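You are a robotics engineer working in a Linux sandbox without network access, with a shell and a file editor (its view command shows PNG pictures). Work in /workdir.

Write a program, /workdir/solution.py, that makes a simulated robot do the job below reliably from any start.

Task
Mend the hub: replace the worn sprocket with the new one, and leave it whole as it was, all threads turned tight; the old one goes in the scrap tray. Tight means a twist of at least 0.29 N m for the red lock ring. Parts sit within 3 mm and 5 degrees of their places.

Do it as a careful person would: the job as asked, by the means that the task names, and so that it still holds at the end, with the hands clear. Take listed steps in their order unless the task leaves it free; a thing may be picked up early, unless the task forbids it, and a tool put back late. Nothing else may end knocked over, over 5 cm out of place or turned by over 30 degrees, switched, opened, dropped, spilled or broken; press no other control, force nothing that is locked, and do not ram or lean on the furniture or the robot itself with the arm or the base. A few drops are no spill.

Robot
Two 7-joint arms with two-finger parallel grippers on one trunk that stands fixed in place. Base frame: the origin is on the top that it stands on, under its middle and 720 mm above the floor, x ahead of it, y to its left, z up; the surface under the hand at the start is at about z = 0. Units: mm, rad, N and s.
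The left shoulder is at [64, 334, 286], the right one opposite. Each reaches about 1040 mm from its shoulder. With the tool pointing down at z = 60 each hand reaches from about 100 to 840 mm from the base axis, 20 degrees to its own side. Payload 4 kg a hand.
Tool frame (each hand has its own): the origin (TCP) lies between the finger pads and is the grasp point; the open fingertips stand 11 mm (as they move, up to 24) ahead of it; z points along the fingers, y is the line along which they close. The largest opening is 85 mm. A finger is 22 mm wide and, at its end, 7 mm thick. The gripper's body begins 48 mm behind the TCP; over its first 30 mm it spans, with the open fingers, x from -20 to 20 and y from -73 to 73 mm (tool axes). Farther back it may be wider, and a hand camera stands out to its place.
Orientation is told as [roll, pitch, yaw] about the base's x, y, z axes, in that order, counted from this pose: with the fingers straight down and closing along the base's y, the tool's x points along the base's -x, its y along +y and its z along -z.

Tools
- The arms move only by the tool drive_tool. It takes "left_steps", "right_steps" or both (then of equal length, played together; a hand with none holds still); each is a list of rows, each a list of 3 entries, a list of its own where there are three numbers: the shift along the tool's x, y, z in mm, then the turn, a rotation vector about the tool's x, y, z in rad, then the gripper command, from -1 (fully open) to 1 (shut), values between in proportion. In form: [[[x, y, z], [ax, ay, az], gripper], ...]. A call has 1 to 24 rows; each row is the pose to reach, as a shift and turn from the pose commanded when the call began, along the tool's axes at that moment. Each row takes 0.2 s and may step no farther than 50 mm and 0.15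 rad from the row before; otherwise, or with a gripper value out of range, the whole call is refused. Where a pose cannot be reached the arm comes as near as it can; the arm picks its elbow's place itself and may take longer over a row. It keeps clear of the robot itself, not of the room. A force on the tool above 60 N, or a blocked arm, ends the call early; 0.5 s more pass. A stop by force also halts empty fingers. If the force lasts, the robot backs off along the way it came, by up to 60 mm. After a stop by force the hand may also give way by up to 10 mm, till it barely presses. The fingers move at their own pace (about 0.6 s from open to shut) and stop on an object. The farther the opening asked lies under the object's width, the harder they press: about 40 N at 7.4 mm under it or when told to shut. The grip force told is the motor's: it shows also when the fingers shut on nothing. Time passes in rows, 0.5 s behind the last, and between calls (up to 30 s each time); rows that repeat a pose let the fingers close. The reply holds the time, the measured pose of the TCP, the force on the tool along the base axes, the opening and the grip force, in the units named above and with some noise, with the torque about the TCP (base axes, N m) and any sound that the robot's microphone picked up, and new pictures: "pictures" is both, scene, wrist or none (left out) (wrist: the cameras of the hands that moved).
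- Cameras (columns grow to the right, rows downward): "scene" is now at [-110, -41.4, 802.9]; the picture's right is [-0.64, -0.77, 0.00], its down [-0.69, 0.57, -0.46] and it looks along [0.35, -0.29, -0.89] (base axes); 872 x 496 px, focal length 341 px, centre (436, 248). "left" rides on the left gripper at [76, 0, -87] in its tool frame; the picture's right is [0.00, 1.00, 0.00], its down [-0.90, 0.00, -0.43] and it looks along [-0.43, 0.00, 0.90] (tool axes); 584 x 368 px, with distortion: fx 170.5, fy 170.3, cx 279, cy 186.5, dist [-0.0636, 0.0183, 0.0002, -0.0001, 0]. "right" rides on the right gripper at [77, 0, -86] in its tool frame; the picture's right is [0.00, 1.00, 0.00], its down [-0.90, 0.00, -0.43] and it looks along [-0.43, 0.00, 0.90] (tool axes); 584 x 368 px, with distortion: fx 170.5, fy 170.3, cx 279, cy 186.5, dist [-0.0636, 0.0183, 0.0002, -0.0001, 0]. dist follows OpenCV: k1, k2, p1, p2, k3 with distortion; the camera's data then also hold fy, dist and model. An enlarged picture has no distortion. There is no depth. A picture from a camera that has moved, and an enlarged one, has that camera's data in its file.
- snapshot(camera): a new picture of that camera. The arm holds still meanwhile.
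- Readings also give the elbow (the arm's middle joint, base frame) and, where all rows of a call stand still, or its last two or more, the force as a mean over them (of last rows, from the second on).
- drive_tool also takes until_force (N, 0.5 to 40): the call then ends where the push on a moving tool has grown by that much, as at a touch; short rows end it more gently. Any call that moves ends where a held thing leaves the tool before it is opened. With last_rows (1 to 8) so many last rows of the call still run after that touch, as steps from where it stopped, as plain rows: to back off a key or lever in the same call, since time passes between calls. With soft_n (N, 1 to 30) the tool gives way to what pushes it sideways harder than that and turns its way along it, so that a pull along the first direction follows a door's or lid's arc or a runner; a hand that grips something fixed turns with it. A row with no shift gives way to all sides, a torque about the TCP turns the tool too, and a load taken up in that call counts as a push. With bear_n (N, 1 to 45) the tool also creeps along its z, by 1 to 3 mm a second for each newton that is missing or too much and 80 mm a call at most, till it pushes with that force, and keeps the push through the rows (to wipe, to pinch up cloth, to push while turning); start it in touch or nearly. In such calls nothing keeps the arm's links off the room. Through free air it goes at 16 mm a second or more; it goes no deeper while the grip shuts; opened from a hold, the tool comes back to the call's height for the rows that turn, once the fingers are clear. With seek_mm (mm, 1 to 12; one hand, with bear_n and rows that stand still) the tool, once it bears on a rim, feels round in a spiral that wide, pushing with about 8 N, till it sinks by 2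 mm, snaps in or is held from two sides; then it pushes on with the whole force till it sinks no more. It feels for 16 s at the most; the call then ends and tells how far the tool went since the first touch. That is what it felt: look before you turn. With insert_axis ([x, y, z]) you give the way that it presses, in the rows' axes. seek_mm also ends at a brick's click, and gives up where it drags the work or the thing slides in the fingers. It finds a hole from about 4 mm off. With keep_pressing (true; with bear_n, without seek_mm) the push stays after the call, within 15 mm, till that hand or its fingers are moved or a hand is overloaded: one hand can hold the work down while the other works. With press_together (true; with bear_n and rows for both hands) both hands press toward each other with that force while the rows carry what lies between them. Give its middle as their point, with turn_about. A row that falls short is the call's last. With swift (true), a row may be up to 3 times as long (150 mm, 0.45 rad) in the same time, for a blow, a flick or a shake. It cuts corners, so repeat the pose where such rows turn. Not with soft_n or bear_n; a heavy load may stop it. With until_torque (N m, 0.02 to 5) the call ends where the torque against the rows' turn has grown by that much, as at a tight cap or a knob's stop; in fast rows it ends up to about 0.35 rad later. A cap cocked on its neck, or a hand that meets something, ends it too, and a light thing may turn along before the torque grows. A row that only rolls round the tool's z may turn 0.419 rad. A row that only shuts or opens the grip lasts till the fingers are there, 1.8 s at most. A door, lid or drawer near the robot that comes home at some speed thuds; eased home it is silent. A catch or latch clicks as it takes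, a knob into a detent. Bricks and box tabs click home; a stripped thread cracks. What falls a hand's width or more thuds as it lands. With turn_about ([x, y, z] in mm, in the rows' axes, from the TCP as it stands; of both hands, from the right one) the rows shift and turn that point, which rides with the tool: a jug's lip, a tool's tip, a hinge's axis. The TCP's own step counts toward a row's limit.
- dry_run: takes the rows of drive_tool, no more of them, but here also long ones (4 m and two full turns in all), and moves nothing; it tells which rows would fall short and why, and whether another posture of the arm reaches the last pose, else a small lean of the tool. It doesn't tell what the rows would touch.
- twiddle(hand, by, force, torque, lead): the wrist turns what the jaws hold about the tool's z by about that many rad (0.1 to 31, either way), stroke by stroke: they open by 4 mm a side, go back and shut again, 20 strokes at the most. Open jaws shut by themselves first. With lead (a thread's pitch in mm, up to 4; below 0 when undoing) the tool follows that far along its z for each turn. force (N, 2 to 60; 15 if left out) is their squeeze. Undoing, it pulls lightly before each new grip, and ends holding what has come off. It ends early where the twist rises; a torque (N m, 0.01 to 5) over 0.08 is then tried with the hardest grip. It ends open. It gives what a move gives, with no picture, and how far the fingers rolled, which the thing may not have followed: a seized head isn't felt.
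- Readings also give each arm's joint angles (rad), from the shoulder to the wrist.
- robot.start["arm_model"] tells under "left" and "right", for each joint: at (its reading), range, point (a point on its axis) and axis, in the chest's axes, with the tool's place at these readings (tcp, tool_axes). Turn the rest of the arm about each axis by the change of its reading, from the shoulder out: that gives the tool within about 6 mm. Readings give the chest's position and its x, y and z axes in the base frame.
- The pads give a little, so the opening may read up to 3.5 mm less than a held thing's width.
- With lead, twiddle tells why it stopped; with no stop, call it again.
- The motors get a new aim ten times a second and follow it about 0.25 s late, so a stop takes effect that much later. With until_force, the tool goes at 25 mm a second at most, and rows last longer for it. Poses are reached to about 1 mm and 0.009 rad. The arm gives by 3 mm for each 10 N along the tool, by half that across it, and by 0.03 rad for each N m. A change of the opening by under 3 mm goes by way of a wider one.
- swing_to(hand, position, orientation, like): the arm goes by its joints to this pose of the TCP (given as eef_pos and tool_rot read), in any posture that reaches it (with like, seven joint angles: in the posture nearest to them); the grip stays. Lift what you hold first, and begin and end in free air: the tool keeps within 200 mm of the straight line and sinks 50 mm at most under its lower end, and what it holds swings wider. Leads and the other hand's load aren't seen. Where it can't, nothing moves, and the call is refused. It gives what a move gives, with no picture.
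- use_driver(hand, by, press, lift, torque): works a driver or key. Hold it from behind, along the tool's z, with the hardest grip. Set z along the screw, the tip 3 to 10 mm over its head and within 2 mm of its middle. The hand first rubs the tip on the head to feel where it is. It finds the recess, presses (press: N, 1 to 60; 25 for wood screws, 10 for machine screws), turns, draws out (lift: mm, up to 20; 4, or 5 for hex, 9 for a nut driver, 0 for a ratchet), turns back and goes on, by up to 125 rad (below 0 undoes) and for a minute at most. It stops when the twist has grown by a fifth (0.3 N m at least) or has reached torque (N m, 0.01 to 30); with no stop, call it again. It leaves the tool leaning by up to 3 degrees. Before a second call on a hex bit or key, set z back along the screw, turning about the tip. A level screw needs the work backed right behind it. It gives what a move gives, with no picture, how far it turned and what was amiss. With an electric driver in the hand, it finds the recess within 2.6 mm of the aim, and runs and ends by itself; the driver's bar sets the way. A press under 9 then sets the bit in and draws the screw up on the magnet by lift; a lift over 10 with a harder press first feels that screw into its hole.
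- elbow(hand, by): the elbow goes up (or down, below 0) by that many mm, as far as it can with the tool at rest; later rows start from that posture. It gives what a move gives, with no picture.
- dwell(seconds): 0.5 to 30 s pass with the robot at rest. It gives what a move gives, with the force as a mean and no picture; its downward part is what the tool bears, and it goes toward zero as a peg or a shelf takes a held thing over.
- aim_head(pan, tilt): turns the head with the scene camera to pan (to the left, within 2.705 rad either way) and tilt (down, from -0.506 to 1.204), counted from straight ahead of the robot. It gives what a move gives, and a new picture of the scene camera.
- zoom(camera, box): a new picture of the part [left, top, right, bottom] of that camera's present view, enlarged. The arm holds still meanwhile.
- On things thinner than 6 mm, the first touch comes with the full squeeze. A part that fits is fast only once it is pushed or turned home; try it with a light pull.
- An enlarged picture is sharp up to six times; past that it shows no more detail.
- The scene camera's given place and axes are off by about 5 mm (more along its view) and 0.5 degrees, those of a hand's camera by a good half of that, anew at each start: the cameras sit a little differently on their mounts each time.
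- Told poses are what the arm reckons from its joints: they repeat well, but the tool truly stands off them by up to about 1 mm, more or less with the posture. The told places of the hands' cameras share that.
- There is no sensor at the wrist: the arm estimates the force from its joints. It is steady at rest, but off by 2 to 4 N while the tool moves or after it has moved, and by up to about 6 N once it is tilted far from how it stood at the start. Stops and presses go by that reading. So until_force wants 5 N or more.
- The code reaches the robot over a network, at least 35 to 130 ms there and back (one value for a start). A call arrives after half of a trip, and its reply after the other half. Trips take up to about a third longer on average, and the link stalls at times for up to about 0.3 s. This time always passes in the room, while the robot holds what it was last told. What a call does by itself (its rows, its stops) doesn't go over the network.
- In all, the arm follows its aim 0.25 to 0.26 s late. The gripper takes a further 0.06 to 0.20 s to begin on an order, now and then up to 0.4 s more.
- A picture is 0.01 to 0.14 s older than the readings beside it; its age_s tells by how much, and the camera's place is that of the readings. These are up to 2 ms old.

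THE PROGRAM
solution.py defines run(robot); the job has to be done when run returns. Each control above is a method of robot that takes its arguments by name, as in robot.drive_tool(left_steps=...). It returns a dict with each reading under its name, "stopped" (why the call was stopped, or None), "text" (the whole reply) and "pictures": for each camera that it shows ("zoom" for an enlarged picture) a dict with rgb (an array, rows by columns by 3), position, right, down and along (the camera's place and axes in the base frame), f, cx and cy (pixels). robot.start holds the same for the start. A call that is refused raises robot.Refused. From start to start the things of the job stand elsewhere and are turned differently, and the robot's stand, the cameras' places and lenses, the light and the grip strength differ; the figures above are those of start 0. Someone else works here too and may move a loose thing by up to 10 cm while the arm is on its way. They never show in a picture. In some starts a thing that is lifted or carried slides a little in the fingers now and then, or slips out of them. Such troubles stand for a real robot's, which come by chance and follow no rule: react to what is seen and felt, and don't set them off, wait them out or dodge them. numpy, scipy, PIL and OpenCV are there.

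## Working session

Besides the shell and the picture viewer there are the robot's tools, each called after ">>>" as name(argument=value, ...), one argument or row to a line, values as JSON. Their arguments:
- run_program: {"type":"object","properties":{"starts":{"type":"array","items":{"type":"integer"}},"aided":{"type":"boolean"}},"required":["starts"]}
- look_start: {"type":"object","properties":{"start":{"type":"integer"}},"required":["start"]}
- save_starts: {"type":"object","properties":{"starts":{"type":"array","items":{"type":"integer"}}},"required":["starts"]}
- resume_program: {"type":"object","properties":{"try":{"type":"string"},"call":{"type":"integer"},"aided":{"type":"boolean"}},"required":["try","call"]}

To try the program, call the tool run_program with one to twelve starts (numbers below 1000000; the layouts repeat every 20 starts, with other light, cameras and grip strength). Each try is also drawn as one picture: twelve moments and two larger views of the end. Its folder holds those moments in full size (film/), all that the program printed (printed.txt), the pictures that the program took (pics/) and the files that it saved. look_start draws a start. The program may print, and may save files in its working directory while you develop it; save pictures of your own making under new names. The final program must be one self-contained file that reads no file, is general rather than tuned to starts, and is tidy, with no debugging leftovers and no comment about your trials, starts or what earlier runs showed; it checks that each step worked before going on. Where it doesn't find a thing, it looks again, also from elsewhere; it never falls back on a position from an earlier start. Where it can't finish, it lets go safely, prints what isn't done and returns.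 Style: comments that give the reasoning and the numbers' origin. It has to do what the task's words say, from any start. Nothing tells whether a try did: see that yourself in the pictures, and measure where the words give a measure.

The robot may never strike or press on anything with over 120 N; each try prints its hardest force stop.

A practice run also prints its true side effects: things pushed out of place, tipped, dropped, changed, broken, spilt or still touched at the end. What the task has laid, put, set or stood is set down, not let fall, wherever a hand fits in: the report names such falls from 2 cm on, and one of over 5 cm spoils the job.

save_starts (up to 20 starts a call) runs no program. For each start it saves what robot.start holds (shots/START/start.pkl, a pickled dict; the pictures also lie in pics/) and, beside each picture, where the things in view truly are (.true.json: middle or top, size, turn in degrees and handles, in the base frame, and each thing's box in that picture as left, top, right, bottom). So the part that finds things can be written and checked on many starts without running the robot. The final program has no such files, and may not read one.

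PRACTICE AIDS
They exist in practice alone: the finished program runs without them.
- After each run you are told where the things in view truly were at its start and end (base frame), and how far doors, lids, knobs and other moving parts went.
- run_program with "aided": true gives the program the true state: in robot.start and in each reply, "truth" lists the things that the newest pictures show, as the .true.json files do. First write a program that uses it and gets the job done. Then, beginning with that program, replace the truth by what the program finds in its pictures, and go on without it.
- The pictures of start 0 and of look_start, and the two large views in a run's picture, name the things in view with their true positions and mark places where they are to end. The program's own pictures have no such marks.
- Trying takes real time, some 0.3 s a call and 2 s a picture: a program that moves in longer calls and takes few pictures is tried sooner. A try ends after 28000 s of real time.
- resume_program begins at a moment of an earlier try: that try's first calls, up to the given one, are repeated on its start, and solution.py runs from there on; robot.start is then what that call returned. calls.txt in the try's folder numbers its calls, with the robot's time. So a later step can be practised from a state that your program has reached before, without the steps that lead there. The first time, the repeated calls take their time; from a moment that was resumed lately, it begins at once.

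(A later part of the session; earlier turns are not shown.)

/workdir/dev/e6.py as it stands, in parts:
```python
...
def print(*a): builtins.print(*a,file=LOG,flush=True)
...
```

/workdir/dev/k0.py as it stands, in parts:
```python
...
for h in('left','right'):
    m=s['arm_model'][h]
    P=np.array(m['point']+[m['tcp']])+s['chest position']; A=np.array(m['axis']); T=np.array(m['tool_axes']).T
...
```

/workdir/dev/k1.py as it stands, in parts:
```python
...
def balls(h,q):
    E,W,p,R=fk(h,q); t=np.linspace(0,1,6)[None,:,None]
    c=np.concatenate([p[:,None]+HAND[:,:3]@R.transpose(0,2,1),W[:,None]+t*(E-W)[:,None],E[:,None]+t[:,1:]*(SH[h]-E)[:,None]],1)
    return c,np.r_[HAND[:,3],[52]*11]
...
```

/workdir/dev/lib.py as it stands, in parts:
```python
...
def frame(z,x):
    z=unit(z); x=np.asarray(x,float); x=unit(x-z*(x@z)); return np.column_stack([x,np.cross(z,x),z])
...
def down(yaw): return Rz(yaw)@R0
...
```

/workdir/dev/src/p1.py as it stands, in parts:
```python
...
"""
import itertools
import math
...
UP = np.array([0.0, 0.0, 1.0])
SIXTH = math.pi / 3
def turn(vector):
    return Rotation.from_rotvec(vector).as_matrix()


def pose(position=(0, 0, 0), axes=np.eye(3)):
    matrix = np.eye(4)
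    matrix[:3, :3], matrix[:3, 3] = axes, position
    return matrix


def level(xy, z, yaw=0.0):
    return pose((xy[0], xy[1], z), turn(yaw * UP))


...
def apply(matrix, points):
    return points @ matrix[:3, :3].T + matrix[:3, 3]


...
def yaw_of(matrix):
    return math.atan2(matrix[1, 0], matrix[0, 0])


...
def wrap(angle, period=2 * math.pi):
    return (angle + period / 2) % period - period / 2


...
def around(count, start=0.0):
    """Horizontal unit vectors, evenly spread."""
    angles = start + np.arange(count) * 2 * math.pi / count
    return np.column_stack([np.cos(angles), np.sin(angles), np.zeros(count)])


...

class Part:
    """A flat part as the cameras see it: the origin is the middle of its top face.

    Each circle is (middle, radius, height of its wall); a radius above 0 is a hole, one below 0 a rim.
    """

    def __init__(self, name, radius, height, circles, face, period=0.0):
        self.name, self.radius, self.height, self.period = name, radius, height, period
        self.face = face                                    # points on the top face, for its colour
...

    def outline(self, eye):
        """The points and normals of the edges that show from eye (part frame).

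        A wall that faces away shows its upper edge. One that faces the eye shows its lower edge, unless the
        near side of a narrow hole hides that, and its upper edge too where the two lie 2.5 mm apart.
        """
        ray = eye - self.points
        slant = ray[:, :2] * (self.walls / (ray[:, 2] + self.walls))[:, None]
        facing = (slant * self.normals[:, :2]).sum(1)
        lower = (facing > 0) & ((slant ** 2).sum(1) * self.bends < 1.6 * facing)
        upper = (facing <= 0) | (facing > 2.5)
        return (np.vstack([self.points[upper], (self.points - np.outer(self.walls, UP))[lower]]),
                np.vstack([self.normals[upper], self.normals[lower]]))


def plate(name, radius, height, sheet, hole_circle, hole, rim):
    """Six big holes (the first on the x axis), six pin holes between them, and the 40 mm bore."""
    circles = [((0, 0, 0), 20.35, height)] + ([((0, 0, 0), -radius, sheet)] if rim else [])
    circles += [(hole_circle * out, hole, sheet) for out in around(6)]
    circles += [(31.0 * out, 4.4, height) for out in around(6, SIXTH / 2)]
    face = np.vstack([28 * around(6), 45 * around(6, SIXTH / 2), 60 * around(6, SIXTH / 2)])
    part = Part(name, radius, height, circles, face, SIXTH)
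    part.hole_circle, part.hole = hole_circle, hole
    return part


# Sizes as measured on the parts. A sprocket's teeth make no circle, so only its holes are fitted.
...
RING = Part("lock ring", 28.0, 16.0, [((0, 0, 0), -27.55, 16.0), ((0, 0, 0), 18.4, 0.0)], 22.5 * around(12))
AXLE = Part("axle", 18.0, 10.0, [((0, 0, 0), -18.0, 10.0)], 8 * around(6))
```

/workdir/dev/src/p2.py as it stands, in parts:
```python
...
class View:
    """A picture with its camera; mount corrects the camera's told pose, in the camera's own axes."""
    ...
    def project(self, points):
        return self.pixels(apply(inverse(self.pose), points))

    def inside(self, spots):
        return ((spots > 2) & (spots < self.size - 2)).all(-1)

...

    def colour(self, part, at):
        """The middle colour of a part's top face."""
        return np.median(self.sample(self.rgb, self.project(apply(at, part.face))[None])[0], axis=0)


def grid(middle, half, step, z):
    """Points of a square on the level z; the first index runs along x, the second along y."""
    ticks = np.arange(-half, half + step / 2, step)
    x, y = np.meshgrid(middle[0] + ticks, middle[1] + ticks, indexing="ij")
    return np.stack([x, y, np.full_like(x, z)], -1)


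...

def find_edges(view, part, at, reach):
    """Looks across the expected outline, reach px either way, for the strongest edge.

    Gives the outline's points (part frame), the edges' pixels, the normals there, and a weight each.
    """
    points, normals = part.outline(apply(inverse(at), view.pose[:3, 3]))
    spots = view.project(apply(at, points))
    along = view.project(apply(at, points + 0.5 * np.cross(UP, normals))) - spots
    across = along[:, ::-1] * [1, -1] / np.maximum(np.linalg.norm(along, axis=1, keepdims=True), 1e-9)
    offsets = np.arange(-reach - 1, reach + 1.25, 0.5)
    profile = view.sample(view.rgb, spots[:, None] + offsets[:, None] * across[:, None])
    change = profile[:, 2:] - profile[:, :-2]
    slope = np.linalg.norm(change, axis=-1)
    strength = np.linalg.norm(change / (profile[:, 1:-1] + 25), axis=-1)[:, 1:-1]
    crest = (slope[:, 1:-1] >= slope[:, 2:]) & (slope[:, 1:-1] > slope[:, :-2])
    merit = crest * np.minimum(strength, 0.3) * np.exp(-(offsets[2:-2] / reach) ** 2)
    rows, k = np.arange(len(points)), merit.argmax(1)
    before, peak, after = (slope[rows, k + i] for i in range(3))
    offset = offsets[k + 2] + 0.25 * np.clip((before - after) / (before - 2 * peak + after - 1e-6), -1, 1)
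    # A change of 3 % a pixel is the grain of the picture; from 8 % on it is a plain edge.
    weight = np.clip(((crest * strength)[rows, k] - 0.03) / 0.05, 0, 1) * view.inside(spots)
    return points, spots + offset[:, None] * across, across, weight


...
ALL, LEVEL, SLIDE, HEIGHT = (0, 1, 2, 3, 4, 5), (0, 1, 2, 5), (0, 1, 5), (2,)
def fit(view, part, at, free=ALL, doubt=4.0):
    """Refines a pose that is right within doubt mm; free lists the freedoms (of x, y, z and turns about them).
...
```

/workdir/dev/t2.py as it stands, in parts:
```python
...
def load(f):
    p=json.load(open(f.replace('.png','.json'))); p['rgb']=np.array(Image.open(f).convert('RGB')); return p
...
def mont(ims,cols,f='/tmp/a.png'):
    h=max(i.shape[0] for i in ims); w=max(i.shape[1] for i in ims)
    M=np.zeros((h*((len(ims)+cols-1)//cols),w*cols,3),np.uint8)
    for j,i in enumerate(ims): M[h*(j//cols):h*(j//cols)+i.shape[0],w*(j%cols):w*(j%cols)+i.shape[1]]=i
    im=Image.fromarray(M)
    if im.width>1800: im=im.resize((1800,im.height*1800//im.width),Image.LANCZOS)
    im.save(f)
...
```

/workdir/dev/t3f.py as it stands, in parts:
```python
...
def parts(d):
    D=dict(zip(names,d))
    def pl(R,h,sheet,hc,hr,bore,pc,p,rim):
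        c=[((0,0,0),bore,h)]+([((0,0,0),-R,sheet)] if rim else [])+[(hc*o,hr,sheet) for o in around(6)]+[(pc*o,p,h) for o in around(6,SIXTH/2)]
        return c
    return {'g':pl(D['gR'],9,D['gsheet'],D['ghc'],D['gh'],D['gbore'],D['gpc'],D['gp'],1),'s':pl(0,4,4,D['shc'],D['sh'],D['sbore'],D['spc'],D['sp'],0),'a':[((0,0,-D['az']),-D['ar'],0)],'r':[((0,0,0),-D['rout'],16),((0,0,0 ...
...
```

View /tmp/a.png

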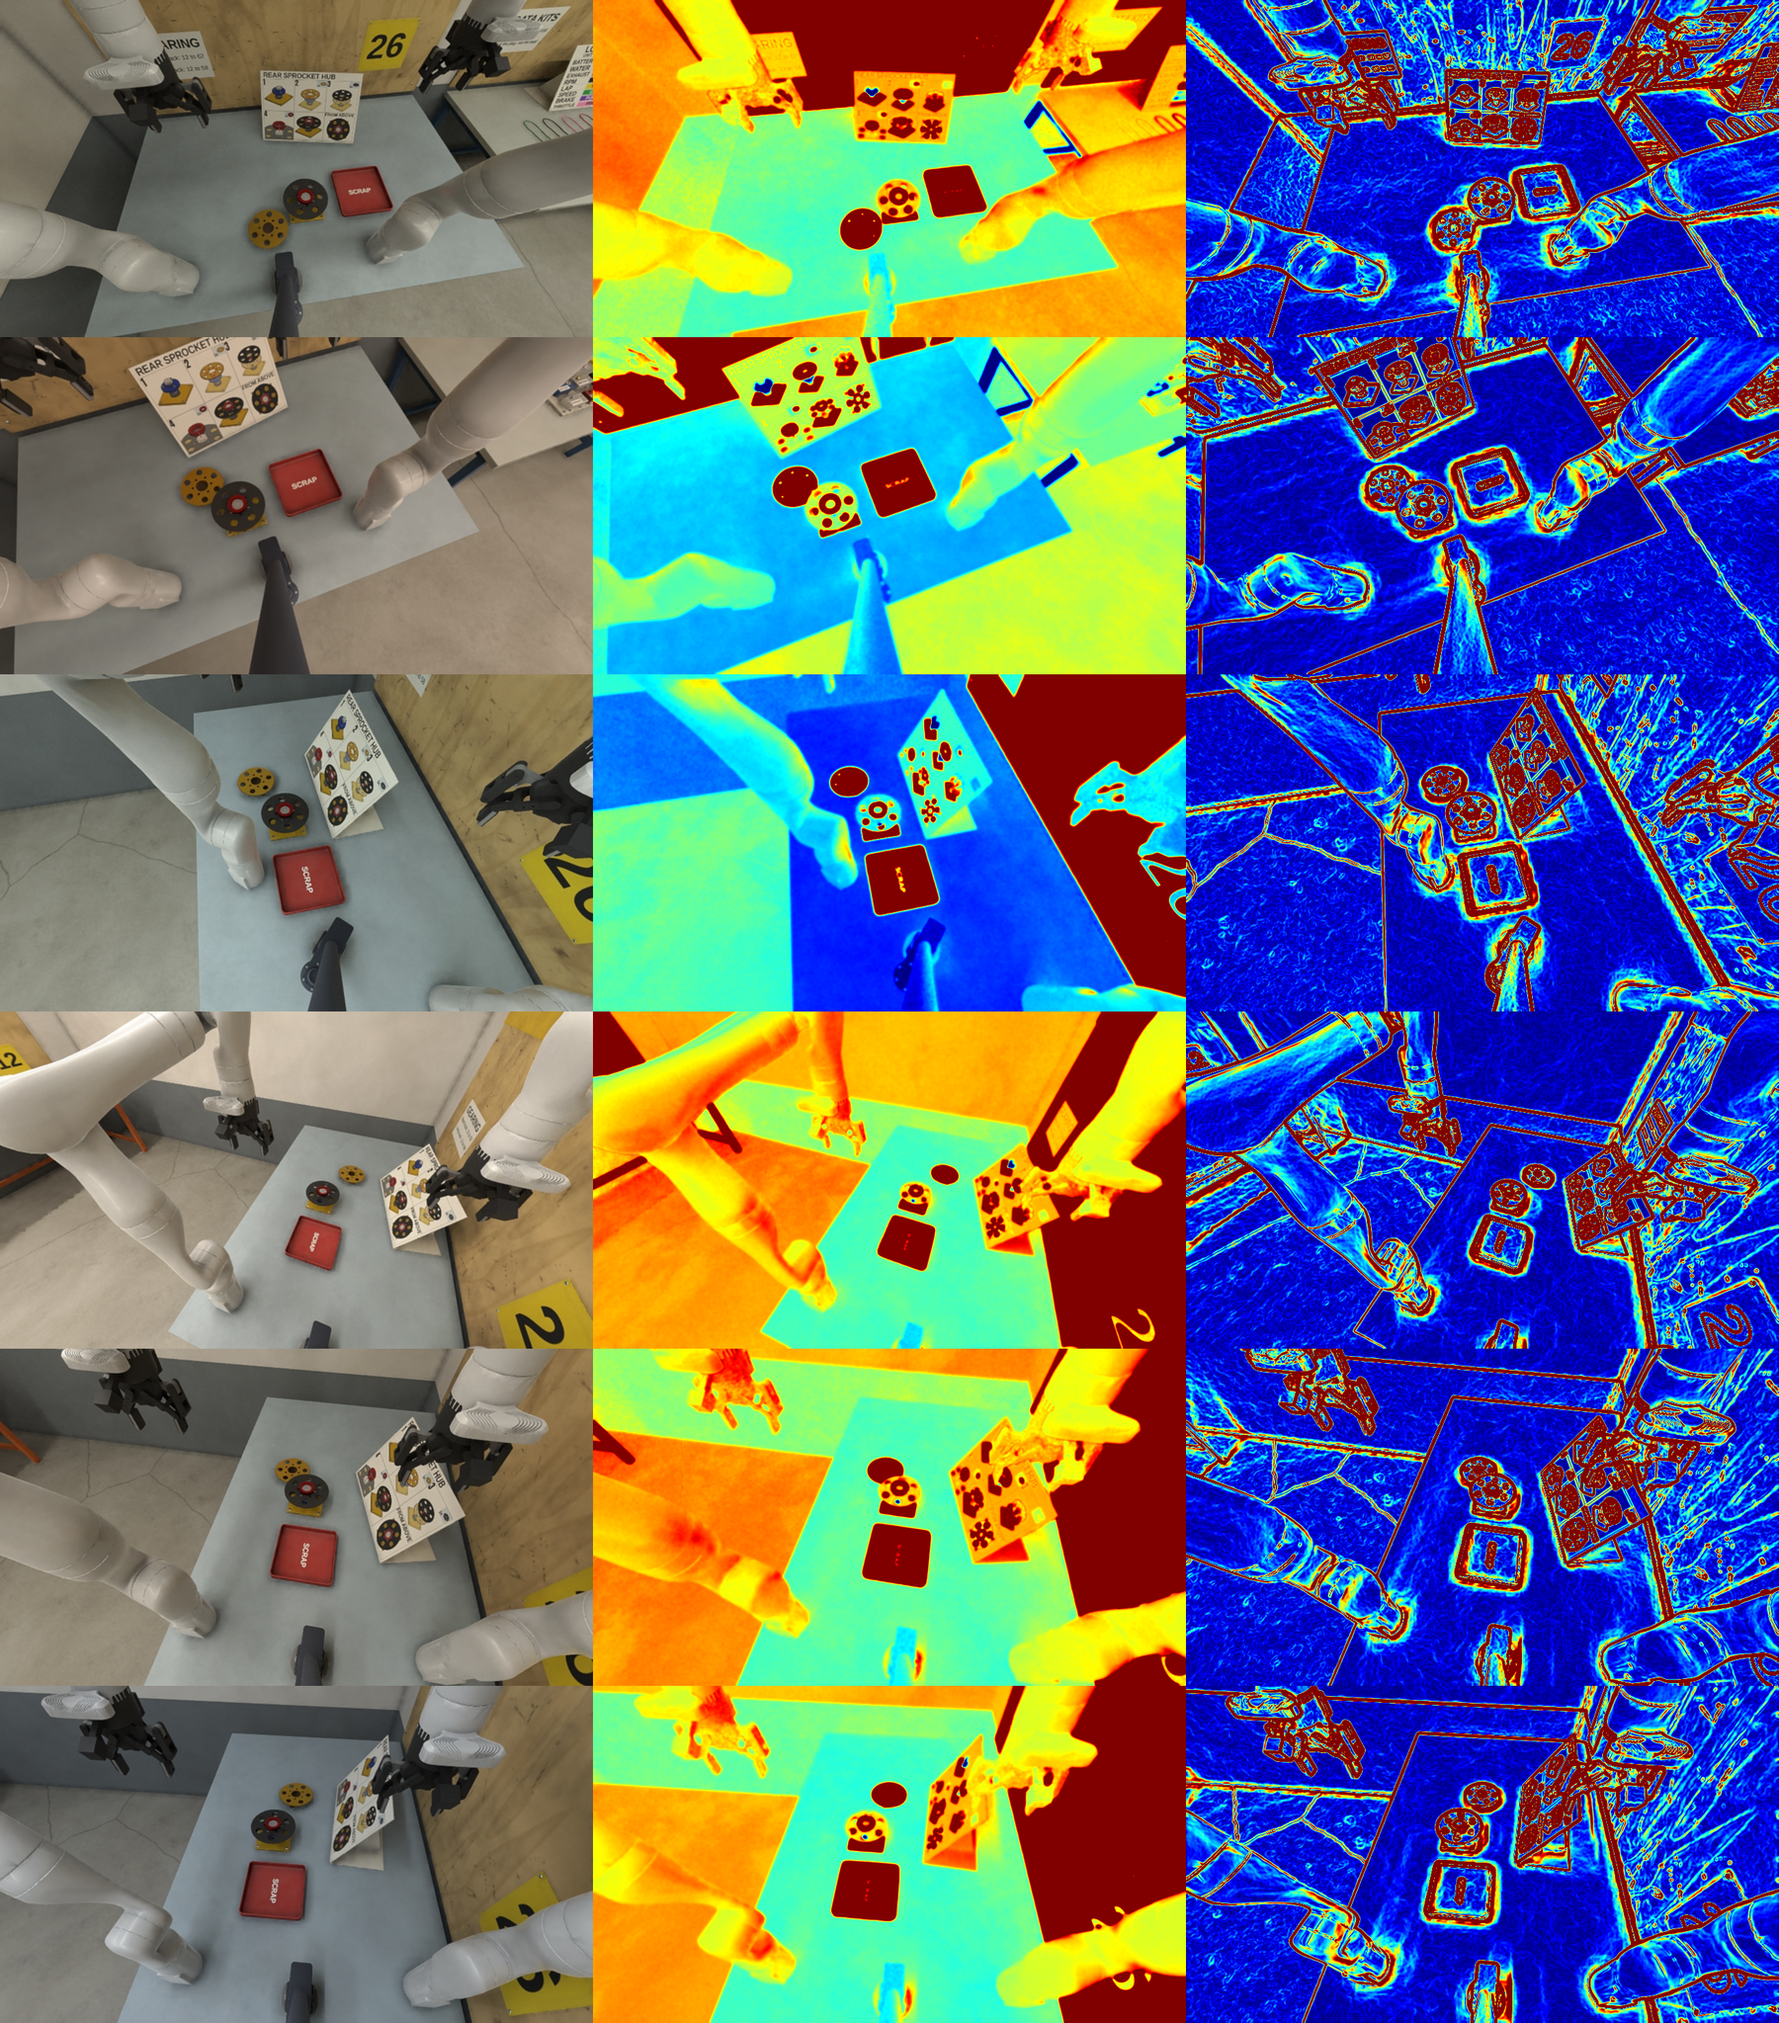

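```bash
cd /workdir/dev; python - <<'EOF'
s=open('src/p1.py').read()
a=s.index('class Part:')
s=s[:a]+'''def circle(middle, radius, wall):
    """The edge of a hole (radius above 0) or a rim (below 0): points, normals, wall height, curvature."""
    out = around(max(12, int(min(abs(radius), 40) * 3.5)))
    return np.asarray(middle) + abs(radius) * out, -np.sign(radius) * out, wall, max(1 / radius, 0.0)


def side(out, distance, length, wall):
    """A straight outer edge, told like a circle."""
    points = distance * out + np.outer(np.linspace(-length / 2, length / 2, 40), np.cross(UP, out))
    return points, np.tile(out, (len(points), 1)), wall, 0.0


class Part:
    """A flat part as the cameras see it. Its origin is the middle of its top; normals point off the material."""

    def __init__(self, name, radius, height, edges, face, period=0.0):
        self.name, self.radius, self.height = name, radius, height
        self.face = face        # points on the top, for its colour
        self.period = period    # the turn after which it looks the same; 0 for a round part
        self.points, self.normals = (np.vstack([edge[i] for edge in edges]) for i in (0, 1))
        self.walls, self.bends = (np.concatenate([np.full(len(edge[0]), edge[i]) for edge in edges])
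                                  for i in (2, 3))

'''+s[s.index('    def outline'):s.index('def plate(')]+'''def plate(name, radius, height, sheet, hole_circle, hole, rim):
    """Six big holes (the first on the x axis), six pin holes between them, and the bore."""
    edges = [circle((0, 0, 0), 20.35, height)] + ([circle((0, 0, 0), -radius, sheet)] if rim else [])
    edges += [circle(hole_circle * out, hole, sheet) for out in around(6)]
    edges += [circle(31.0 * out, 4.4, height) for out in around(6, SIXTH / 2)]
    face = np.vstack([28 * around(6), 45 * around(6, SIXTH / 2), 60 * around(6, SIXTH / 2)])
    part = Part(name, radius, height, edges, face, SIXTH)
    part.hole_circle, part.hole = hole_circle, hole
    return part


# Sizes as measured on the parts. A sprocket's teeth make no circle, so only its holes are fitted.
GUARD = plate("chain guard", 82.0, 9.0, 3.0, 56.0, 12.5, rim=True)
WORN = plate("worn sprocket", 73.5, 4.0, 4.0, 52.1, 11.0, rim=False)
NEW = plate("new sprocket", 73.5, 4.0, 4.0, 52.1, 11.0, rim=False)
RING = Part("lock ring", 28.0, 16.0, [circle((0, 0, 0), -27.55, 16.0), circle((0, 0, 0), 18.4, 0.0)],
            22.5 * around(12))
AXLE = Part("axle", 18.0, 10.0, [circle((0, 0, 0), -18.0, 10.0)], 8 * around(6))
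TRAY = Part("scrap tray", 135.0, 25.0, [side(out, 100.0, 170.0, 25.0) for out in around(4)],
            np.vstack([90 * around(4), 115 * around(4, math.pi / 4)]), math.pi / 2)
'''
open('src/p1.py','w').write(s)
s=open('src/p2.py').read()
s=s.replace('''    def colour(self''','''    def reds(self):
        """The same view with red things white and all else black (gold reaches 0.2 here, red starts at 0.35)."""
        redness = (self.rgb[..., :1] - self.rgb[..., 1:2]) / (self.rgb.sum(-1, keepdims=True) + 10)
        other = copy.copy(self)
        other.rgb = cv2.GaussianBlur(np.repeat(np.clip((redness - 0.22) * 10, 0, 1) * 200, 3, -1), (0, 0), 1.0)
        return other

    def colour(self''')
a=s.index('def grid('); b=s.index('def find_edges')
s=s[:a]+'''def grid(half, step):
    """Points of a square about the origin; the first index runs along x, the second along y."""
    ticks = np.arange(-half, half + step / 2, step)
    x, y = np.meshgrid(ticks, ticks, indexing="ij")
    return np.stack([x, y, np.zeros_like(x)], -1)


def search(view, part, plane, half, step, count=1):
    """The likeliest poses of a part whose top lies in the xy plane of a pose, within half of its origin.

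    The picture is laid flat on that plane, and the directions of its edges are matched with the part's.
    Angles are doubled, so it does not matter which side of an edge is the brighter.
    """
    reach = int(part.radius / step) + 2
    points = grid(half + reach * step, step)
    spots = view.project(apply(plane, points))
    # In logarithms an edge is as strong in shadow as in light; the offset keeps dark grain down.
    flat = cv2.GaussianBlur(np.log(view.sample(view.rgb, spots) + 25), (0, 0), 0.7)
    gx, gy = np.gradient(flat, axis=(0, 1))
    field = ((gx + 1j * gy) ** 2).sum(-1) / ((gx ** 2 + gy ** 2).sum(-1) + 0.03 ** 2) * view.inside(spots)
    yaws = np.arange(0, part.period, math.radians(5)) if part.period else [0.0]
    scores = []
    for yaw in yaws:
        cells = np.rint(part.points @ turn(yaw * UP).T / step).astype(int)[:, :2] + reach
        kernel = np.zeros((2 * reach + 1,) * 2, complex)
        np.add.at(kernel, tuple(cells.T), ((part.normals @ [1, 1j, 0]) * np.exp(1j * yaw)) ** 2)
        scores.append(sum(cv2.filter2D(np.float32(take(field)), -1, np.float32(take(kernel)))
                          for take in (np.real, np.imag)))
    scores = np.array(scores)[:, reach:-reach, reach:-reach]
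    best, points = scores.max(0), points[reach:-reach, reach:-reach]
    peaks = np.argwhere(best == ndimage.maximum_filter(best, reach))
    peaks = peaks[np.argsort(-best[tuple(peaks.T)])[:count]]
    return [plane @ level(points[i, j], 0, yaws[scores[:, i, j].argmax()]) for i, j in peaks]


'''+s[b:]
open('src/p2.py','w').write(s)
s=open('src/p1.py').read().replace('import itertools','import copy\nimport itertools'); open('src/p1.py','w').write(s)
EOF
cat > src/p3.py <<'EOF'


# -------------------------------------------------------------------------------------------- arms and room

# The arm of robot.start["arm_model"] in closed form: its joints turn about z and y by turns.
HANDS = ("left", "right")
SHOULDER = {"left": np.array([60.0, 330.0, 286.0]), "right": np.array([60.0, -330.0, 286.0])}
SIGNS = {"left": np.array([-1, 1, 1, 1, 1, 1, 1]), "right": np.array([1, 1, -1, 1, -1, 1, -1])}
UPPER_ARM, FOREARM, WRIST_TO_TCP = 420.8, 314.3, 309.5
LIMITS = np.array([3.05, 2.2, 3.05, 2.53, 3.05, 2.04, 3.05])

# Balls (x, y, z, radius) that cover the hand from the knuckles back, with its two cameras, in the tool frame.
HAND_BALLS = np.array([[0, 50, -55, 23], [0, -50, -55, 23], [0, 0, -85, 38], [0, 0, -125, 42], [0, 0, -170, 47],
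                       [0, 0, -215, 47], [0, 0, -260, 50], [76, 0, -95, 25], [50, 25, -155, 30],
                       [50, -25, -155, 30]], float)
# Balls that cover the mast of the head, with its foot, and the column under each shoulder.
MAST_BALLS = np.vstack([np.linspace([0, 0, 90, 38], [-130, 0, 730, 38], 14), [0, 0, 40, 72], [45, 0, 85, 40]])
COLUMN_BALLS = {hand: np.linspace([x, y, 30, 55], [x, y, z, 55], 5) for hand, (x, y, z) in SHOULDER.items()}


def hinges(first, *angles):
    """The product of turns about z and y by turns, the first about axis number first."""
    axes = np.eye(3)
    for n, angle in enumerate(angles):
        vectors = np.multiply.outer(angle, np.eye(3)[first if n % 2 == 0 else 3 - first])
        axes = axes @ turn(vectors.reshape(-1, 3)).reshape(np.shape(angle) + (3, 3))
    return axes


def forward(hand, joints):
    """Elbow, wrist, TCP and tool axes for joint angles (..., 7)."""
    a = np.moveaxis(joints * SIGNS[hand], -1, 0)
    upper = hinges(2, a[0], a[1])
    fore = upper @ hinges(2, a[2], a[3])
    tool = fore @ hinges(2, a[4], a[5], a[6] + math.pi)
    elbow = SHOULDER[hand] + UPPER_ARM * upper[..., 2]
    wrist = elbow + FOREARM * fore[..., 2]
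    return elbow, wrist, wrist + WRIST_TO_TCP * tool[..., 2], tool


def backward(hand, tools, swivel, flip):
    """Joint angles along ways of tool poses (..., n, 4, 4), with the third joint at swivel.

    flip is the sign of the sixth joint. The angles run on without jumps, so they may leave their range.
    """
    x, y, z = np.moveaxis(tools[..., :3, 3] - WRIST_TO_TCP * tools[..., :3, 2] - SHOULDER[hand], -1, 0)
    a3 = np.full_like(x, swivel * SIGNS[hand][2])
    a4 = np.arccos(np.clip((x * x + y * y + z * z - UPPER_ARM ** 2 - FOREARM ** 2) / (2 * UPPER_ARM * FOREARM), -1, 1))
    aside = FOREARM * np.sin(a4) * np.sin(a3)
    out = np.sqrt(np.maximum(x * x + y * y - aside ** 2, 0))
    a1 = np.arctan2(y, x) - np.arctan2(aside, out)
    a2 = np.arctan2(out, z) - np.arctan2(FOREARM * np.sin(a4) * np.cos(a3), UPPER_ARM + FOREARM * np.cos(a4))
    a4 = np.where(out > 0, a4, math.pi)     # nearer to the shoulder's axis than this swivel can reach
    m = np.swapaxes(hinges(2, a1, a2, a3, a4), -1, -2) @ tools[..., :3, :3] @ turn(math.pi * UP)
    a5 = np.arctan2(flip * m[..., 1, 2], flip * m[..., 0, 2])
    a6 = flip * np.arccos(np.clip(m[..., 2, 2], -1, 1))
    a7 = np.arctan2(flip * m[..., 2, 1], -flip * m[..., 2, 0])
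    return np.unwrap(wrap(np.stack([a1, a2, a3, a4, a5, a6, a7], -1) * SIGNS[hand]), axis=-2)


def joint_room(joints):
    """How far ways (..., n, 7) keep from the joints' ends, a stretched elbow and a straight wrist."""
    ends = (LIMITS - np.abs(joints)).min(-1)
    return np.minimum(ends, np.minimum(joints[..., 3] - 0.3, np.abs(joints[..., 5]) - 0.1)).min(-1)


def arm_balls(hand, joints):
    """Balls (..., 20, 4) that cover hand, forearm and upper arm."""
    elbow, wrist, tcp, axes = (value[..., None, :] if value.shape == np.shape(joints)[:-1] + (3,) else value
                               for value in forward(hand, joints))
    shares = np.linspace(0, 0.8, 5)[:, None]
    middles = np.concatenate([tcp + HAND_BALLS[:, :3] @ np.swapaxes(axes, -1, -2), wrist + shares * (elbow - wrist),
                              elbow + shares * (SHOULDER[hand] - elbow)], -2)
    radii = np.broadcast_to(np.r_[HAND_BALLS[:, 3], [52.0] * 10], middles.shape[:-1])
    return np.concatenate([middles, radii[..., None]], -1)


def gap(balls, others):
    """The least gap between each of balls (..., 4) and any of others (n, 4)."""
    middles = balls[..., :3]
    squares = (middles ** 2).sum(-1)[..., None] + (others[:, :3] ** 2).sum(-1) - 2 * middles @ others[:, :3].T
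    return (np.sqrt(np.maximum(squares, 0)) - others[:, 3]).min(-1) - balls[..., 3]


def blobs(mask, least):
    """The connected patches of a mask that have at least so many cells, thin lines and specks left out."""
    labels, count = ndimage.label(ndimage.binary_opening(mask, np.ones((3, 3))))
    return [labels == n for n in range(1, count + 1) if (labels == n).sum() >= least]


def hull(masks, shape):
    """The convex hull of the given patches together."""
    filled = np.zeros(shape, np.uint8)
    if masks:
        cv2.fillConvexPoly(filled, cv2.convexHull(np.argwhere(np.any(masks, 0))[:, ::-1].astype(np.int32)), 1)
    return filled > 0


class Room:
    """A map from one picture of the head: where the bench is bare, and where something tall or a wall stands.

    known are balls around the robot and the parts; what they hide is neither bare nor an obstacle.
    """
    STEP, HALF, MIDDLE = 10.0, 900.0, np.array([300.0, 0.0, 0.0])
    TALL = 270.0    # all else on the bench counts as high as the leaflet

    def __init__(self, view, hub, known):
        self.cells = grid(self.HALF, self.STEP) + self.MIDDLE
        spots = view.project(self.cells)
        logs = np.log(cv2.GaussianBlur(view.rgb, (0, 0), 1.2) + 8)
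        layers = np.dstack([logs[..., 0] - logs[..., 2], logs[..., 1], np.hypot(*np.gradient(logs.mean(-1)))])
        warmth, light, rough = np.moveaxis(view.sample(layers, spots), -1, 0)
        rays = self.cells - view.pose[:3, 3]
        rays /= np.linalg.norm(rays, axis=-1, keepdims=True)
        sights = known[:, :3] - view.pose[:3, 3]
        hidden = ((sights ** 2).sum(1) - (rays @ sights.T) ** 2 < (known[:, 3] + 18) ** 2).any(-1)
        plain = view.inside(spots) & (rough < 0.03)
        near = np.linalg.norm(self.cells[..., :2] - hub[:2, 3], axis=-1) < 350
        # The bench is the coolest plain surface near the hub; floor, paper and arms are 0.13 or more warmer.
        sample = plain & near & ~hidden
        tint = np.percentile(warmth[sample], 30)
        like = plain & (np.abs(warmth - tint) < 0.07)
        like &= light > np.median(light[sample & like]) - 0.5
        patches = [patch for patch in blobs(like, 40) if (patch & near).any()]
        bare, bench = np.any(patches, 0), hull(patches, like.shape)
        tall = np.zeros_like(bare)
        for patch in blobs(bench & view.inside(spots) & ~like & ~hidden, 100):
            tall |= hull([patch], like.shape)
        wall = hull(blobs(~bench & view.inside(spots) & ~hidden & (warmth > tint + 0.5), 400), like.shape)
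        self.ranges = {name: ndimage.distance_transform_edt(~mask) * self.STEP if mask.any() else
                       np.full(mask.shape, self.HALF) for name, mask in
                       (("bare", ~bare), ("tall", tall), ("wall", wall))}

    def range(self, name, points):
        """The level distance from points to the nearest cell that is not bare, or is tall, or is wall."""
        index = np.clip(np.rint((points[..., :2] - self.MIDDLE[:2] + self.HALF) / self.STEP), 0,
                        len(self.cells) - 1).astype(int)
        return self.ranges[name][index[..., 0], index[..., 1]]

    def gap(self, balls):
        above = np.maximum(balls[..., 2] - self.TALL, 0)
        return np.minimum(np.hypot(self.range("tall", balls), above), self.range("wall", balls)) - balls[..., 3]
EOF
cat > t1.py <<'EOF'
import pickle,glob,time,json,os
exec(''.join(open(f).read() for f in sorted(glob.glob('src/p*.py'))))
np.set_printoptions(precision=2,suppress=True,linewidth=180)
def S(i): return pickle.load(open(glob.glob(f'../runs/01[01]_start{i}/survey.pkl')[0],'rb'))
EOF
cat > t7.py <<'EOF'
from t2 import *
ims=[]
for i in range(20,40):
    s=S(i); T={t['name']:t for t in s['start']['truth'] if 'centre' in t}; st=s['state']
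    v=View(s['survey']['pictures']['scene'])
    H=search(v,GUARD,level((450,0),71),650,2.5)[0]; N=search(v,NEW,level((450,0),23),650,2.5)[0]
    r=v.reds(); Y=search(r,TRAY,level((450,0),25),650,4)[0]; Y,q=fit(r,TRAY,Y,SLIDE,8)
    Hh=np.array(T['black chain guard']['centre'])[:2]
    e=max(np.linalg.norm(forward(h,np.array(st[h+'_joint angles']))[2]-st[h+'_eef_pos']) for h in HANDS)
    known=np.vstack([arm_balls(h,np.array(st[h+'_joint angles'])) for h in HANDS]+[MAST_BALLS,*COLUMN_BALLS.values(),[*H[:2,3],40,100],[*N[:2,3],15,80],[*Y[:2,3],12,130]])
    t0=time.time(); R=Room(v,H,known)
    print(i,'tray',Y[:2,3]-T['scrap tray']['centre'][:2],'hub',H[:2,3]-Hh,'%.1f q %.2f fk %.1f t %.2f'%(math.degrees(wrap(yaw_of(Y)-math.radians(T['scrap tray']['yaw']),math.pi/2)),q,e,time.time()-t0))
    sp=v.project(grid(900,5)+R.MIDDLE); im=v.sample(v.rgb,sp)*v.inside(sp)[...,None]
    up=lambda m: cv2.resize(m.astype(np.uint8),im.shape[:2],interpolation=cv2.INTER_NEAREST)>0
    im[up(R.ranges['bare']>0)]+=[0,50,0]; im[up(R.ranges['tall']==0)]+=[90,0,0]; im[up(R.ranges['wall']==0)]+=[0,0,120]
    im=np.ascontiguousarray(im.clip(0,255).astype(np.uint8))
    if 'leaflet' in T:
        L=T['leaflet']; c=apply(level(L['centre'],0,math.radians(L['yaw'])),np.array([[210,96,0],[-210,96,0],[-210,-96,0],[210,-96,0.]]))
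        cv2.polylines(im,[np.int32((c[:,:2]-R.MIDDLE[:2]+900)/5)[:,::-1]],True,(255,255,0),1)
    ims.append(im[::-1,::-1])
mont(ims,5)
EOF
python t7.py
```

```text
20 tray [-7.79 15.13] hub [-5. 10.] 0.4 q 0.66 fk 9.3 t 0.03
21 tray [-3.57  7.76] hub [5.  7.5] -0.2 q 0.78 fk 4.6 t 0.03
22 tray [2.13 9.95] hub [5.  7.5] -0.1 q 0.48 fk 5.1 t 0.03
23 tray [14.73 -2.01] hub [10.   2.5] 0.2 q 0.80 fk 6.8 t 0.03
24 tray [2.62 9.08] hub [5.  7.5] 0.0 q 0.50 fk 21.1 t 0.03
25 tray [8.97 3.49] hub [10.  10.5] 0.2 q 0.58 fk 4.7 t 0.03
26 tray [-4.52  6.6 ] hub [0. 5.] -0.0 q 0.60 fk 21.2 t 0.03
27 tray [-6.8  -0.13] hub [-2.5  0. ] 0.1 q 0.60 fk 7.0 t 0.03
28 tray [-10.04  -1.89] hub [-7.5 -2.5] -0.1 q 0.66 fk 9.6 t 0.03
29 tray [-5.36 -7.82] hub [ 0. -5.] 0.1 q 0.73 fk 4.3 t 0.03
30 tray [3.67 1.12] hub [ 5.  -2.5] -0.4 q 0.59 fk 21.5 t 0.03
31 tray [-10.85   7.79] hub [-10.   5.] 0.2 q 0.60 fk 10.9 t 0.03
32 tray [ 7.85 -2.86] hub [10. -5.] -0.1 q 0.51 fk 4.5 t 0.03
33 tray [8.3  4.12] hub [12.5  7.5] 0.1 q 0.60 fk 11.6 t 0.03
34 tray [1.92 8.23] hub [2.5 5. ] 0.5 q 0.65 fk 7.9 t 0.03
35 tray [-8.68 10.24] hub [-5.   7.5] 0.1 q 0.65 fk 11.8 t 0.03
36 tray [3.8  1.46] hub [12.5  5. ] 0.7 q 0.79 fk 21.3 t 0.03
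37 tray [-1.8   7.16] hub [ 5. 10.] -0.1 q 0.60 fk 11.3 t 0.03
38 tray [-4.94  0.91] hub [0. 0.] -0.3 q 0.66 fk 9.3 t 0.03
39 tray [-11.42   5.62] hub [-7.5  2.5] -0.4 q 0.53 fk 7.7 t 0.03
```

View /tmp/a.png

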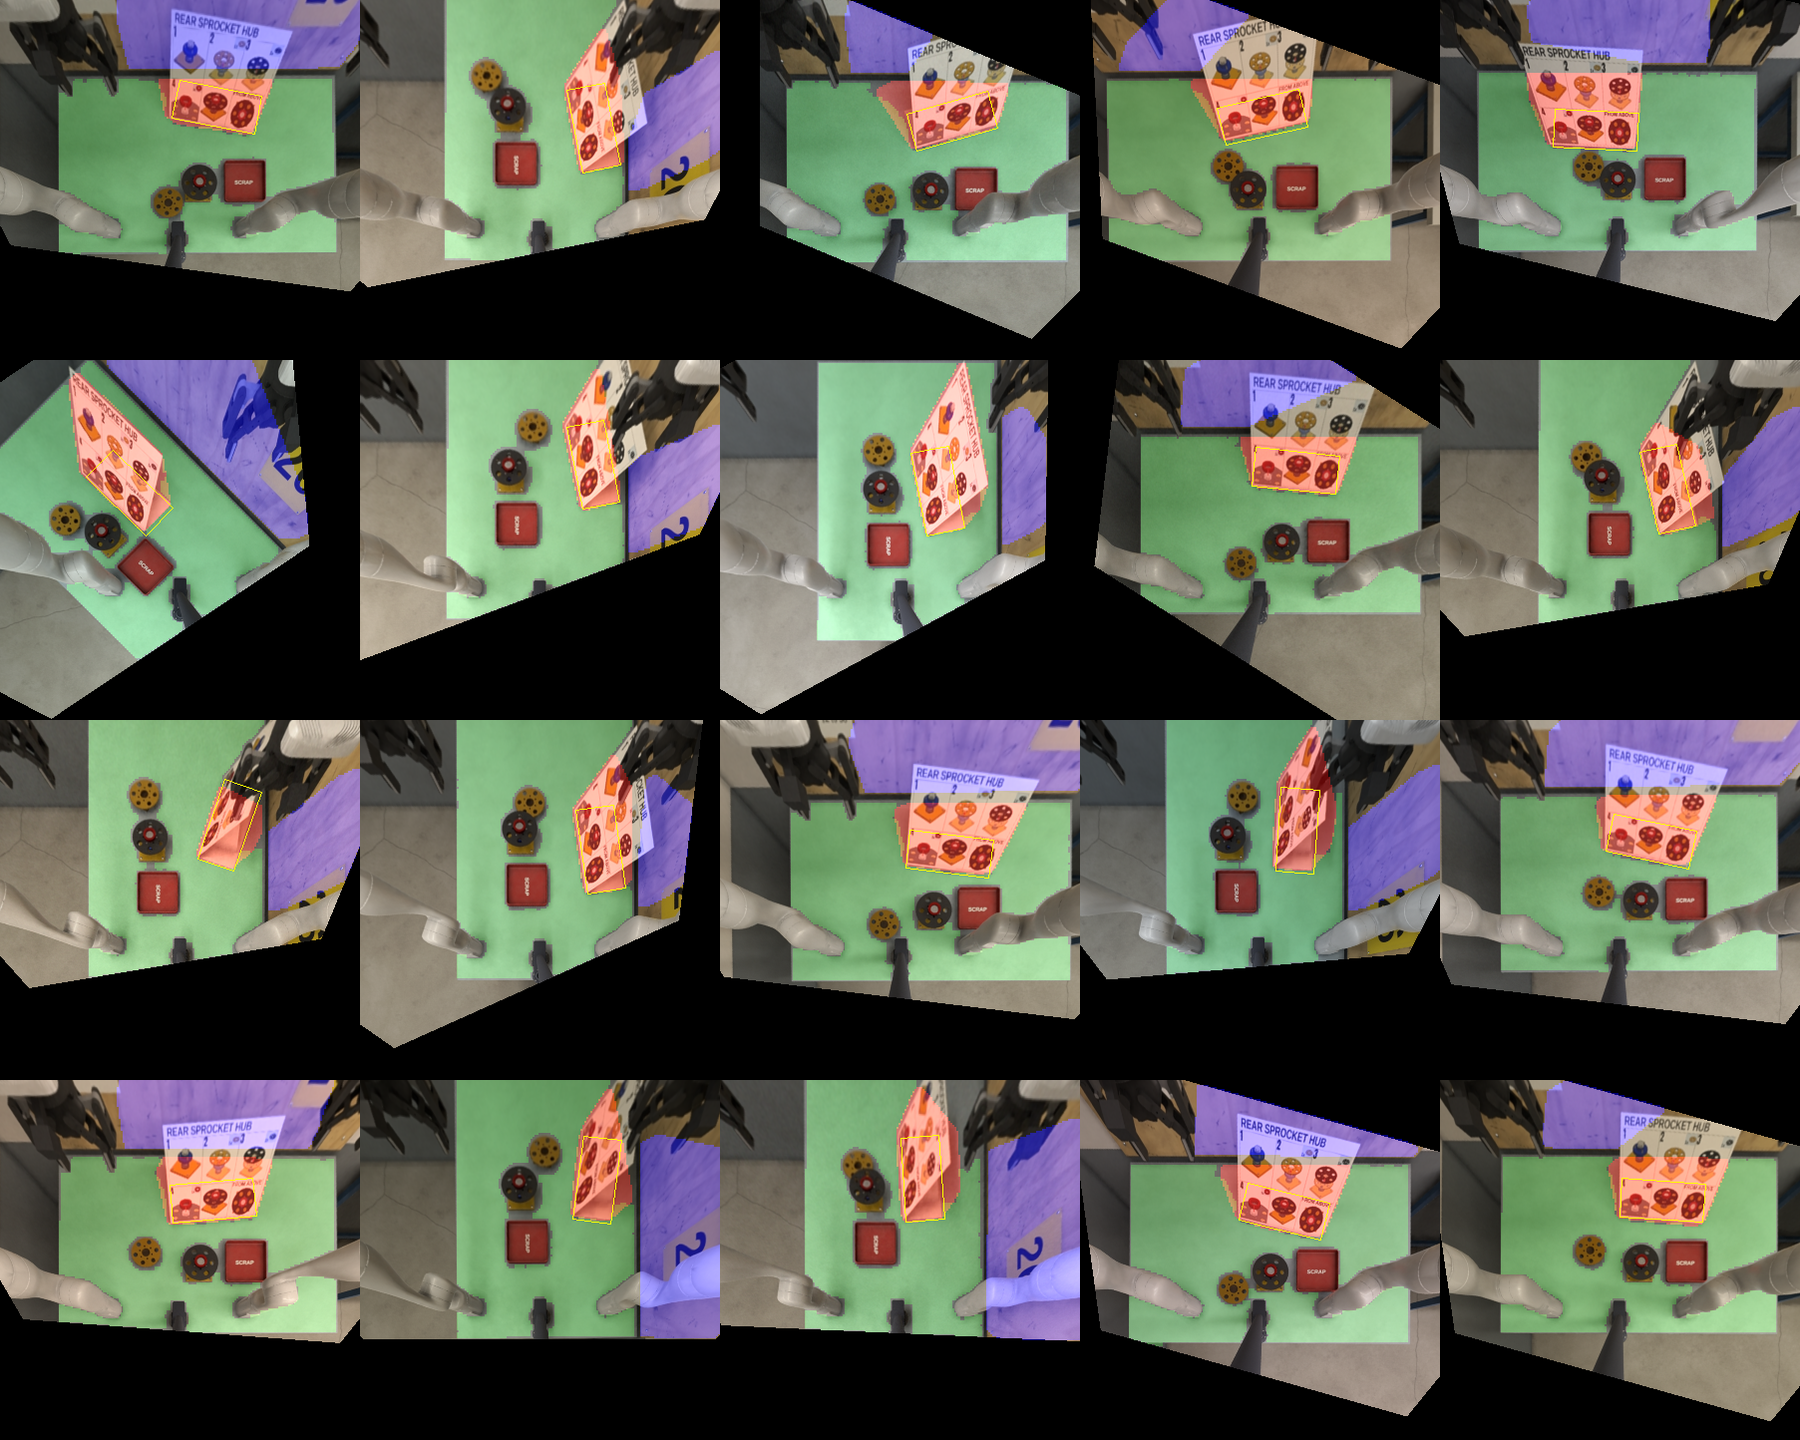

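```bash
cd /workdir/dev; cat > t8.py <<'EOF'
from t1 import *
for i in range(20,40):
    s=S(i); st=s['state']
    print(i,*[np.array(st[h+'_joint angles']) for h in HANDS], [np.round(st[h+'_eef_pos'][:2]).tolist() for h in HANDS])
am=s['start']['arm_model']
for h in HANDS:
    print({k:(v if k!='joints' else '') for k,v in am[h].items()} if isinstance(am[h],dict) else am[h])
    for j in am[h].get('joints',[]): print(j)
EOF
python t8.py
```

```text
20 [ 0.64 -0.1  -0.01  1.4   0.    1.84  2.49] [ 0.67 -0.19  0.77  1.42  0.14  1.85 -3.  ] [[266.0, 171.0], [305.0, -418.0]]
21 [ 0.24 -0.12  0.32  1.41  0.04  1.84 -3.06] [ 0.12 -0.1  -0.36  1.39 -0.04  1.84  2.65] [[318.0, 365.0], [282.0, -193.0]]
22 [ 0.76 -0.1   0.01  1.4   0.    1.84  2.4 ] [-0.06 -0.13  0.43  1.41  0.05  1.84 -2.64] [[250.0, 153.0], [279.0, -472.0]]
23 [-0.29 -0.11 -0.57  1.39 -0.07  1.84  2.85] [ 0.14 -0.1  -0.37  1.39 -0.04  1.84  2.62] [[299.0, 227.0], [275.0, -184.0]]
24 [-0.22 -0.11 -0.5   1.39 -0.05  1.85  2.85] [-1.32  0.27 -2.04  1.38  0.25  1.87  2.49] [[300.0, 232.0], [307.0, -247.0]]
25 [-0.2  -0.12  0.35  1.41  0.04  1.85 -2.58] [ 0.85 -0.1  -0.03  1.4  -0.    1.84  2.26] [[271.0, 481.0], [224.0, -126.0]]
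26 [-1.6   0.26 -2.04  1.38  0.25  1.87  2.77] [-0.03 -0.11 -0.47  1.39 -0.05  1.84  2.68] [[320.0, 315.0], [281.0, -194.0]]
27 [ 0.19 -0.12  0.26  1.41  0.03  1.84 -3.06] [-0.22 -0.11 -0.56  1.38 -0.06  1.84  2.79] [[318.0, 362.0], [294.0, -214.0]]
28 [ 0.13 -0.1  -0.35  1.39 -0.04  1.84  2.65] [ 0.74 -0.2   0.8   1.42  0.15  1.86 -3.06] [[280.0, 192.0], [309.0, -407.0]]
29 [ 0.26 -0.12  0.33  1.41  0.04  1.85 -3.06] [ 0.57 -0.1  -0.14  1.4  -0.01  1.84  2.43] [[316.0, 366.0], [252.0, -154.0]]
30 [-1.27  0.49 -2.1   1.38  0.46  1.98  2.44] [ 0.5  -0.1  -0.18  1.4  -0.02  1.84  2.46] [[319.0, 329.0], [255.0, -160.0]]
31 [ 1.9  -0.44  0.95  1.42  0.38  1.95  2.29] [-0.19 -0.11 -0.56  1.39 -0.06  1.84  2.76] [[312.0, 269.0], [288.0, -207.0]]
32 [ 0.8  -0.1   0.01  1.4   0.    1.84  2.35] [-0.15 -0.12  0.38  1.41  0.04  1.85 -2.61] [[243.0, 145.0], [274.0, -477.0]]
33 [ 1.77 -0.52  0.92  1.42  0.45  2.    2.42] [ 0.41 -0.1  -0.23  1.4  -0.02  1.84  2.5 ] [[320.0, 334.0], [262.0, -167.0]]
34 [ 0.01 -0.1  -0.42  1.39 -0.04  1.84  2.7 ] [ 0.44 -0.16  0.65  1.42  0.1   1.85 -2.9 ] [[286.0, 201.0], [300.0, -428.0]]
35 [ 0.23 -0.1  -0.3   1.39 -0.03  1.84  2.6 ] [ 1.75 -0.5   0.94  1.42  0.44  2.    2.45] [[275.0, 183.0], [320.0, -338.0]]
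36 [-1.2   0.31 -2.04  1.38  0.3   1.89  2.38] [-0.49 -0.13 -0.7   1.39 -0.09  1.84  2.91] [[303.0, 239.0], [301.0, -232.0]]
37 [ 1.72 -0.52  0.93  1.42  0.45  2.    2.49] [-0.03 -0.1  -0.47  1.39 -0.05  1.84  2.69] [[319.0, 352.0], [283.0, -196.0]]
38 [ 0.34 -0.1  -0.26  1.4  -0.03  1.84  2.54] [ 0.72 -0.19  0.77  1.42  0.14  1.85 -3.07] [[267.0, 174.0], [309.0, -402.0]]
39 [ 0.01 -0.1  -0.42  1.39 -0.04  1.85  2.7 ] [ 0.59 -0.16  0.65  1.42  0.1   1.85 -3.06] [[286.0, 201.0], [314.0, -388.0]]
{'at': [0.31835, 0.65171, -0.42394, 1.04912, 0.25447, 1.48859, 2.4555], 'range': [[-3.05433, 3.05433], [-2.19911, 2.19911], [-3.05433, 3.05433], [0.03491, 2.53073], [-3.05433, 3.05433], [-2.04204, 2.04204], [-3.05433, 3.05433]], 'point': [[60.0, 330.0, -128.3], [61.7, 335.1, 0.0], [184.9, 301.2, 167.3], [302.3, 256.4, 336.1], [459.4, 120.2, 320.4], [541.1, 53.4, 311.6], [541.0, 53.5, 144.1]], 'axis': [[0.0, 0.0, -1.0], [0.313, 0.9498, 0.0], [0.5761, -0.1899, 0.795], [0.5959, 0.7633, -0.2495], [0.7722, -0.63, -0.0832], [0.6322, 0.7748, 0.0013], [-0.0001, 0.0018, -1.0]], 'slides': [False, False, False, False, False, False, False], 'tcp': [541.0, 53.8, 2.1], 'tool_axes': [[-1.0, -0.0017, 0.0001], [-0.0017, 1.0, 0.0018], [-0.0001, 0.0018, -1.0]]}
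{'at': [0.55781, 0.42953, 1.19014, 1.51442, -0.40073, 1.46608, -2.50036], 'range': [[-3.05433, 3.05433], [-2.19911, 2.19911], [-3.05433, 3.05433], [0.03491, 2.53073], [-3.05433, 3.05433], [-2.04204, 2.04204], [-3.05433, 3.05433]], 'point': [[60.0, -330.0, -128.3], [62.8, -334.6, 0.0], [140.6, -293.6, 191.3], [218.2, -242.4, 380.1], [387.6, -361.6, 356.1], [472.1, -424.6, 345.1], [472.5, -424.3, 177.7]], 'axis': [[0.0, 0.0, 1.0], [-0.5293, 0.8484, 0.0], [-0.3534, -0.2205, -0.9091], [0.5194, 0.762, -0.3867], [-0.7967, 0.5955, 0.1034], [0.5988, 0.8009, 0.0015], [-0.0019, -0.0004, 1.0]], 'slides': [False, False, False, False, False, False, False], 'tcp': [472.8, -424.3, 35.6], 'tool_axes': [[-1.0, 0.0008, -0.0019], [0.0008, 1.0, 0.0004], [0.0019, 0.0004, -1.0]]}
```

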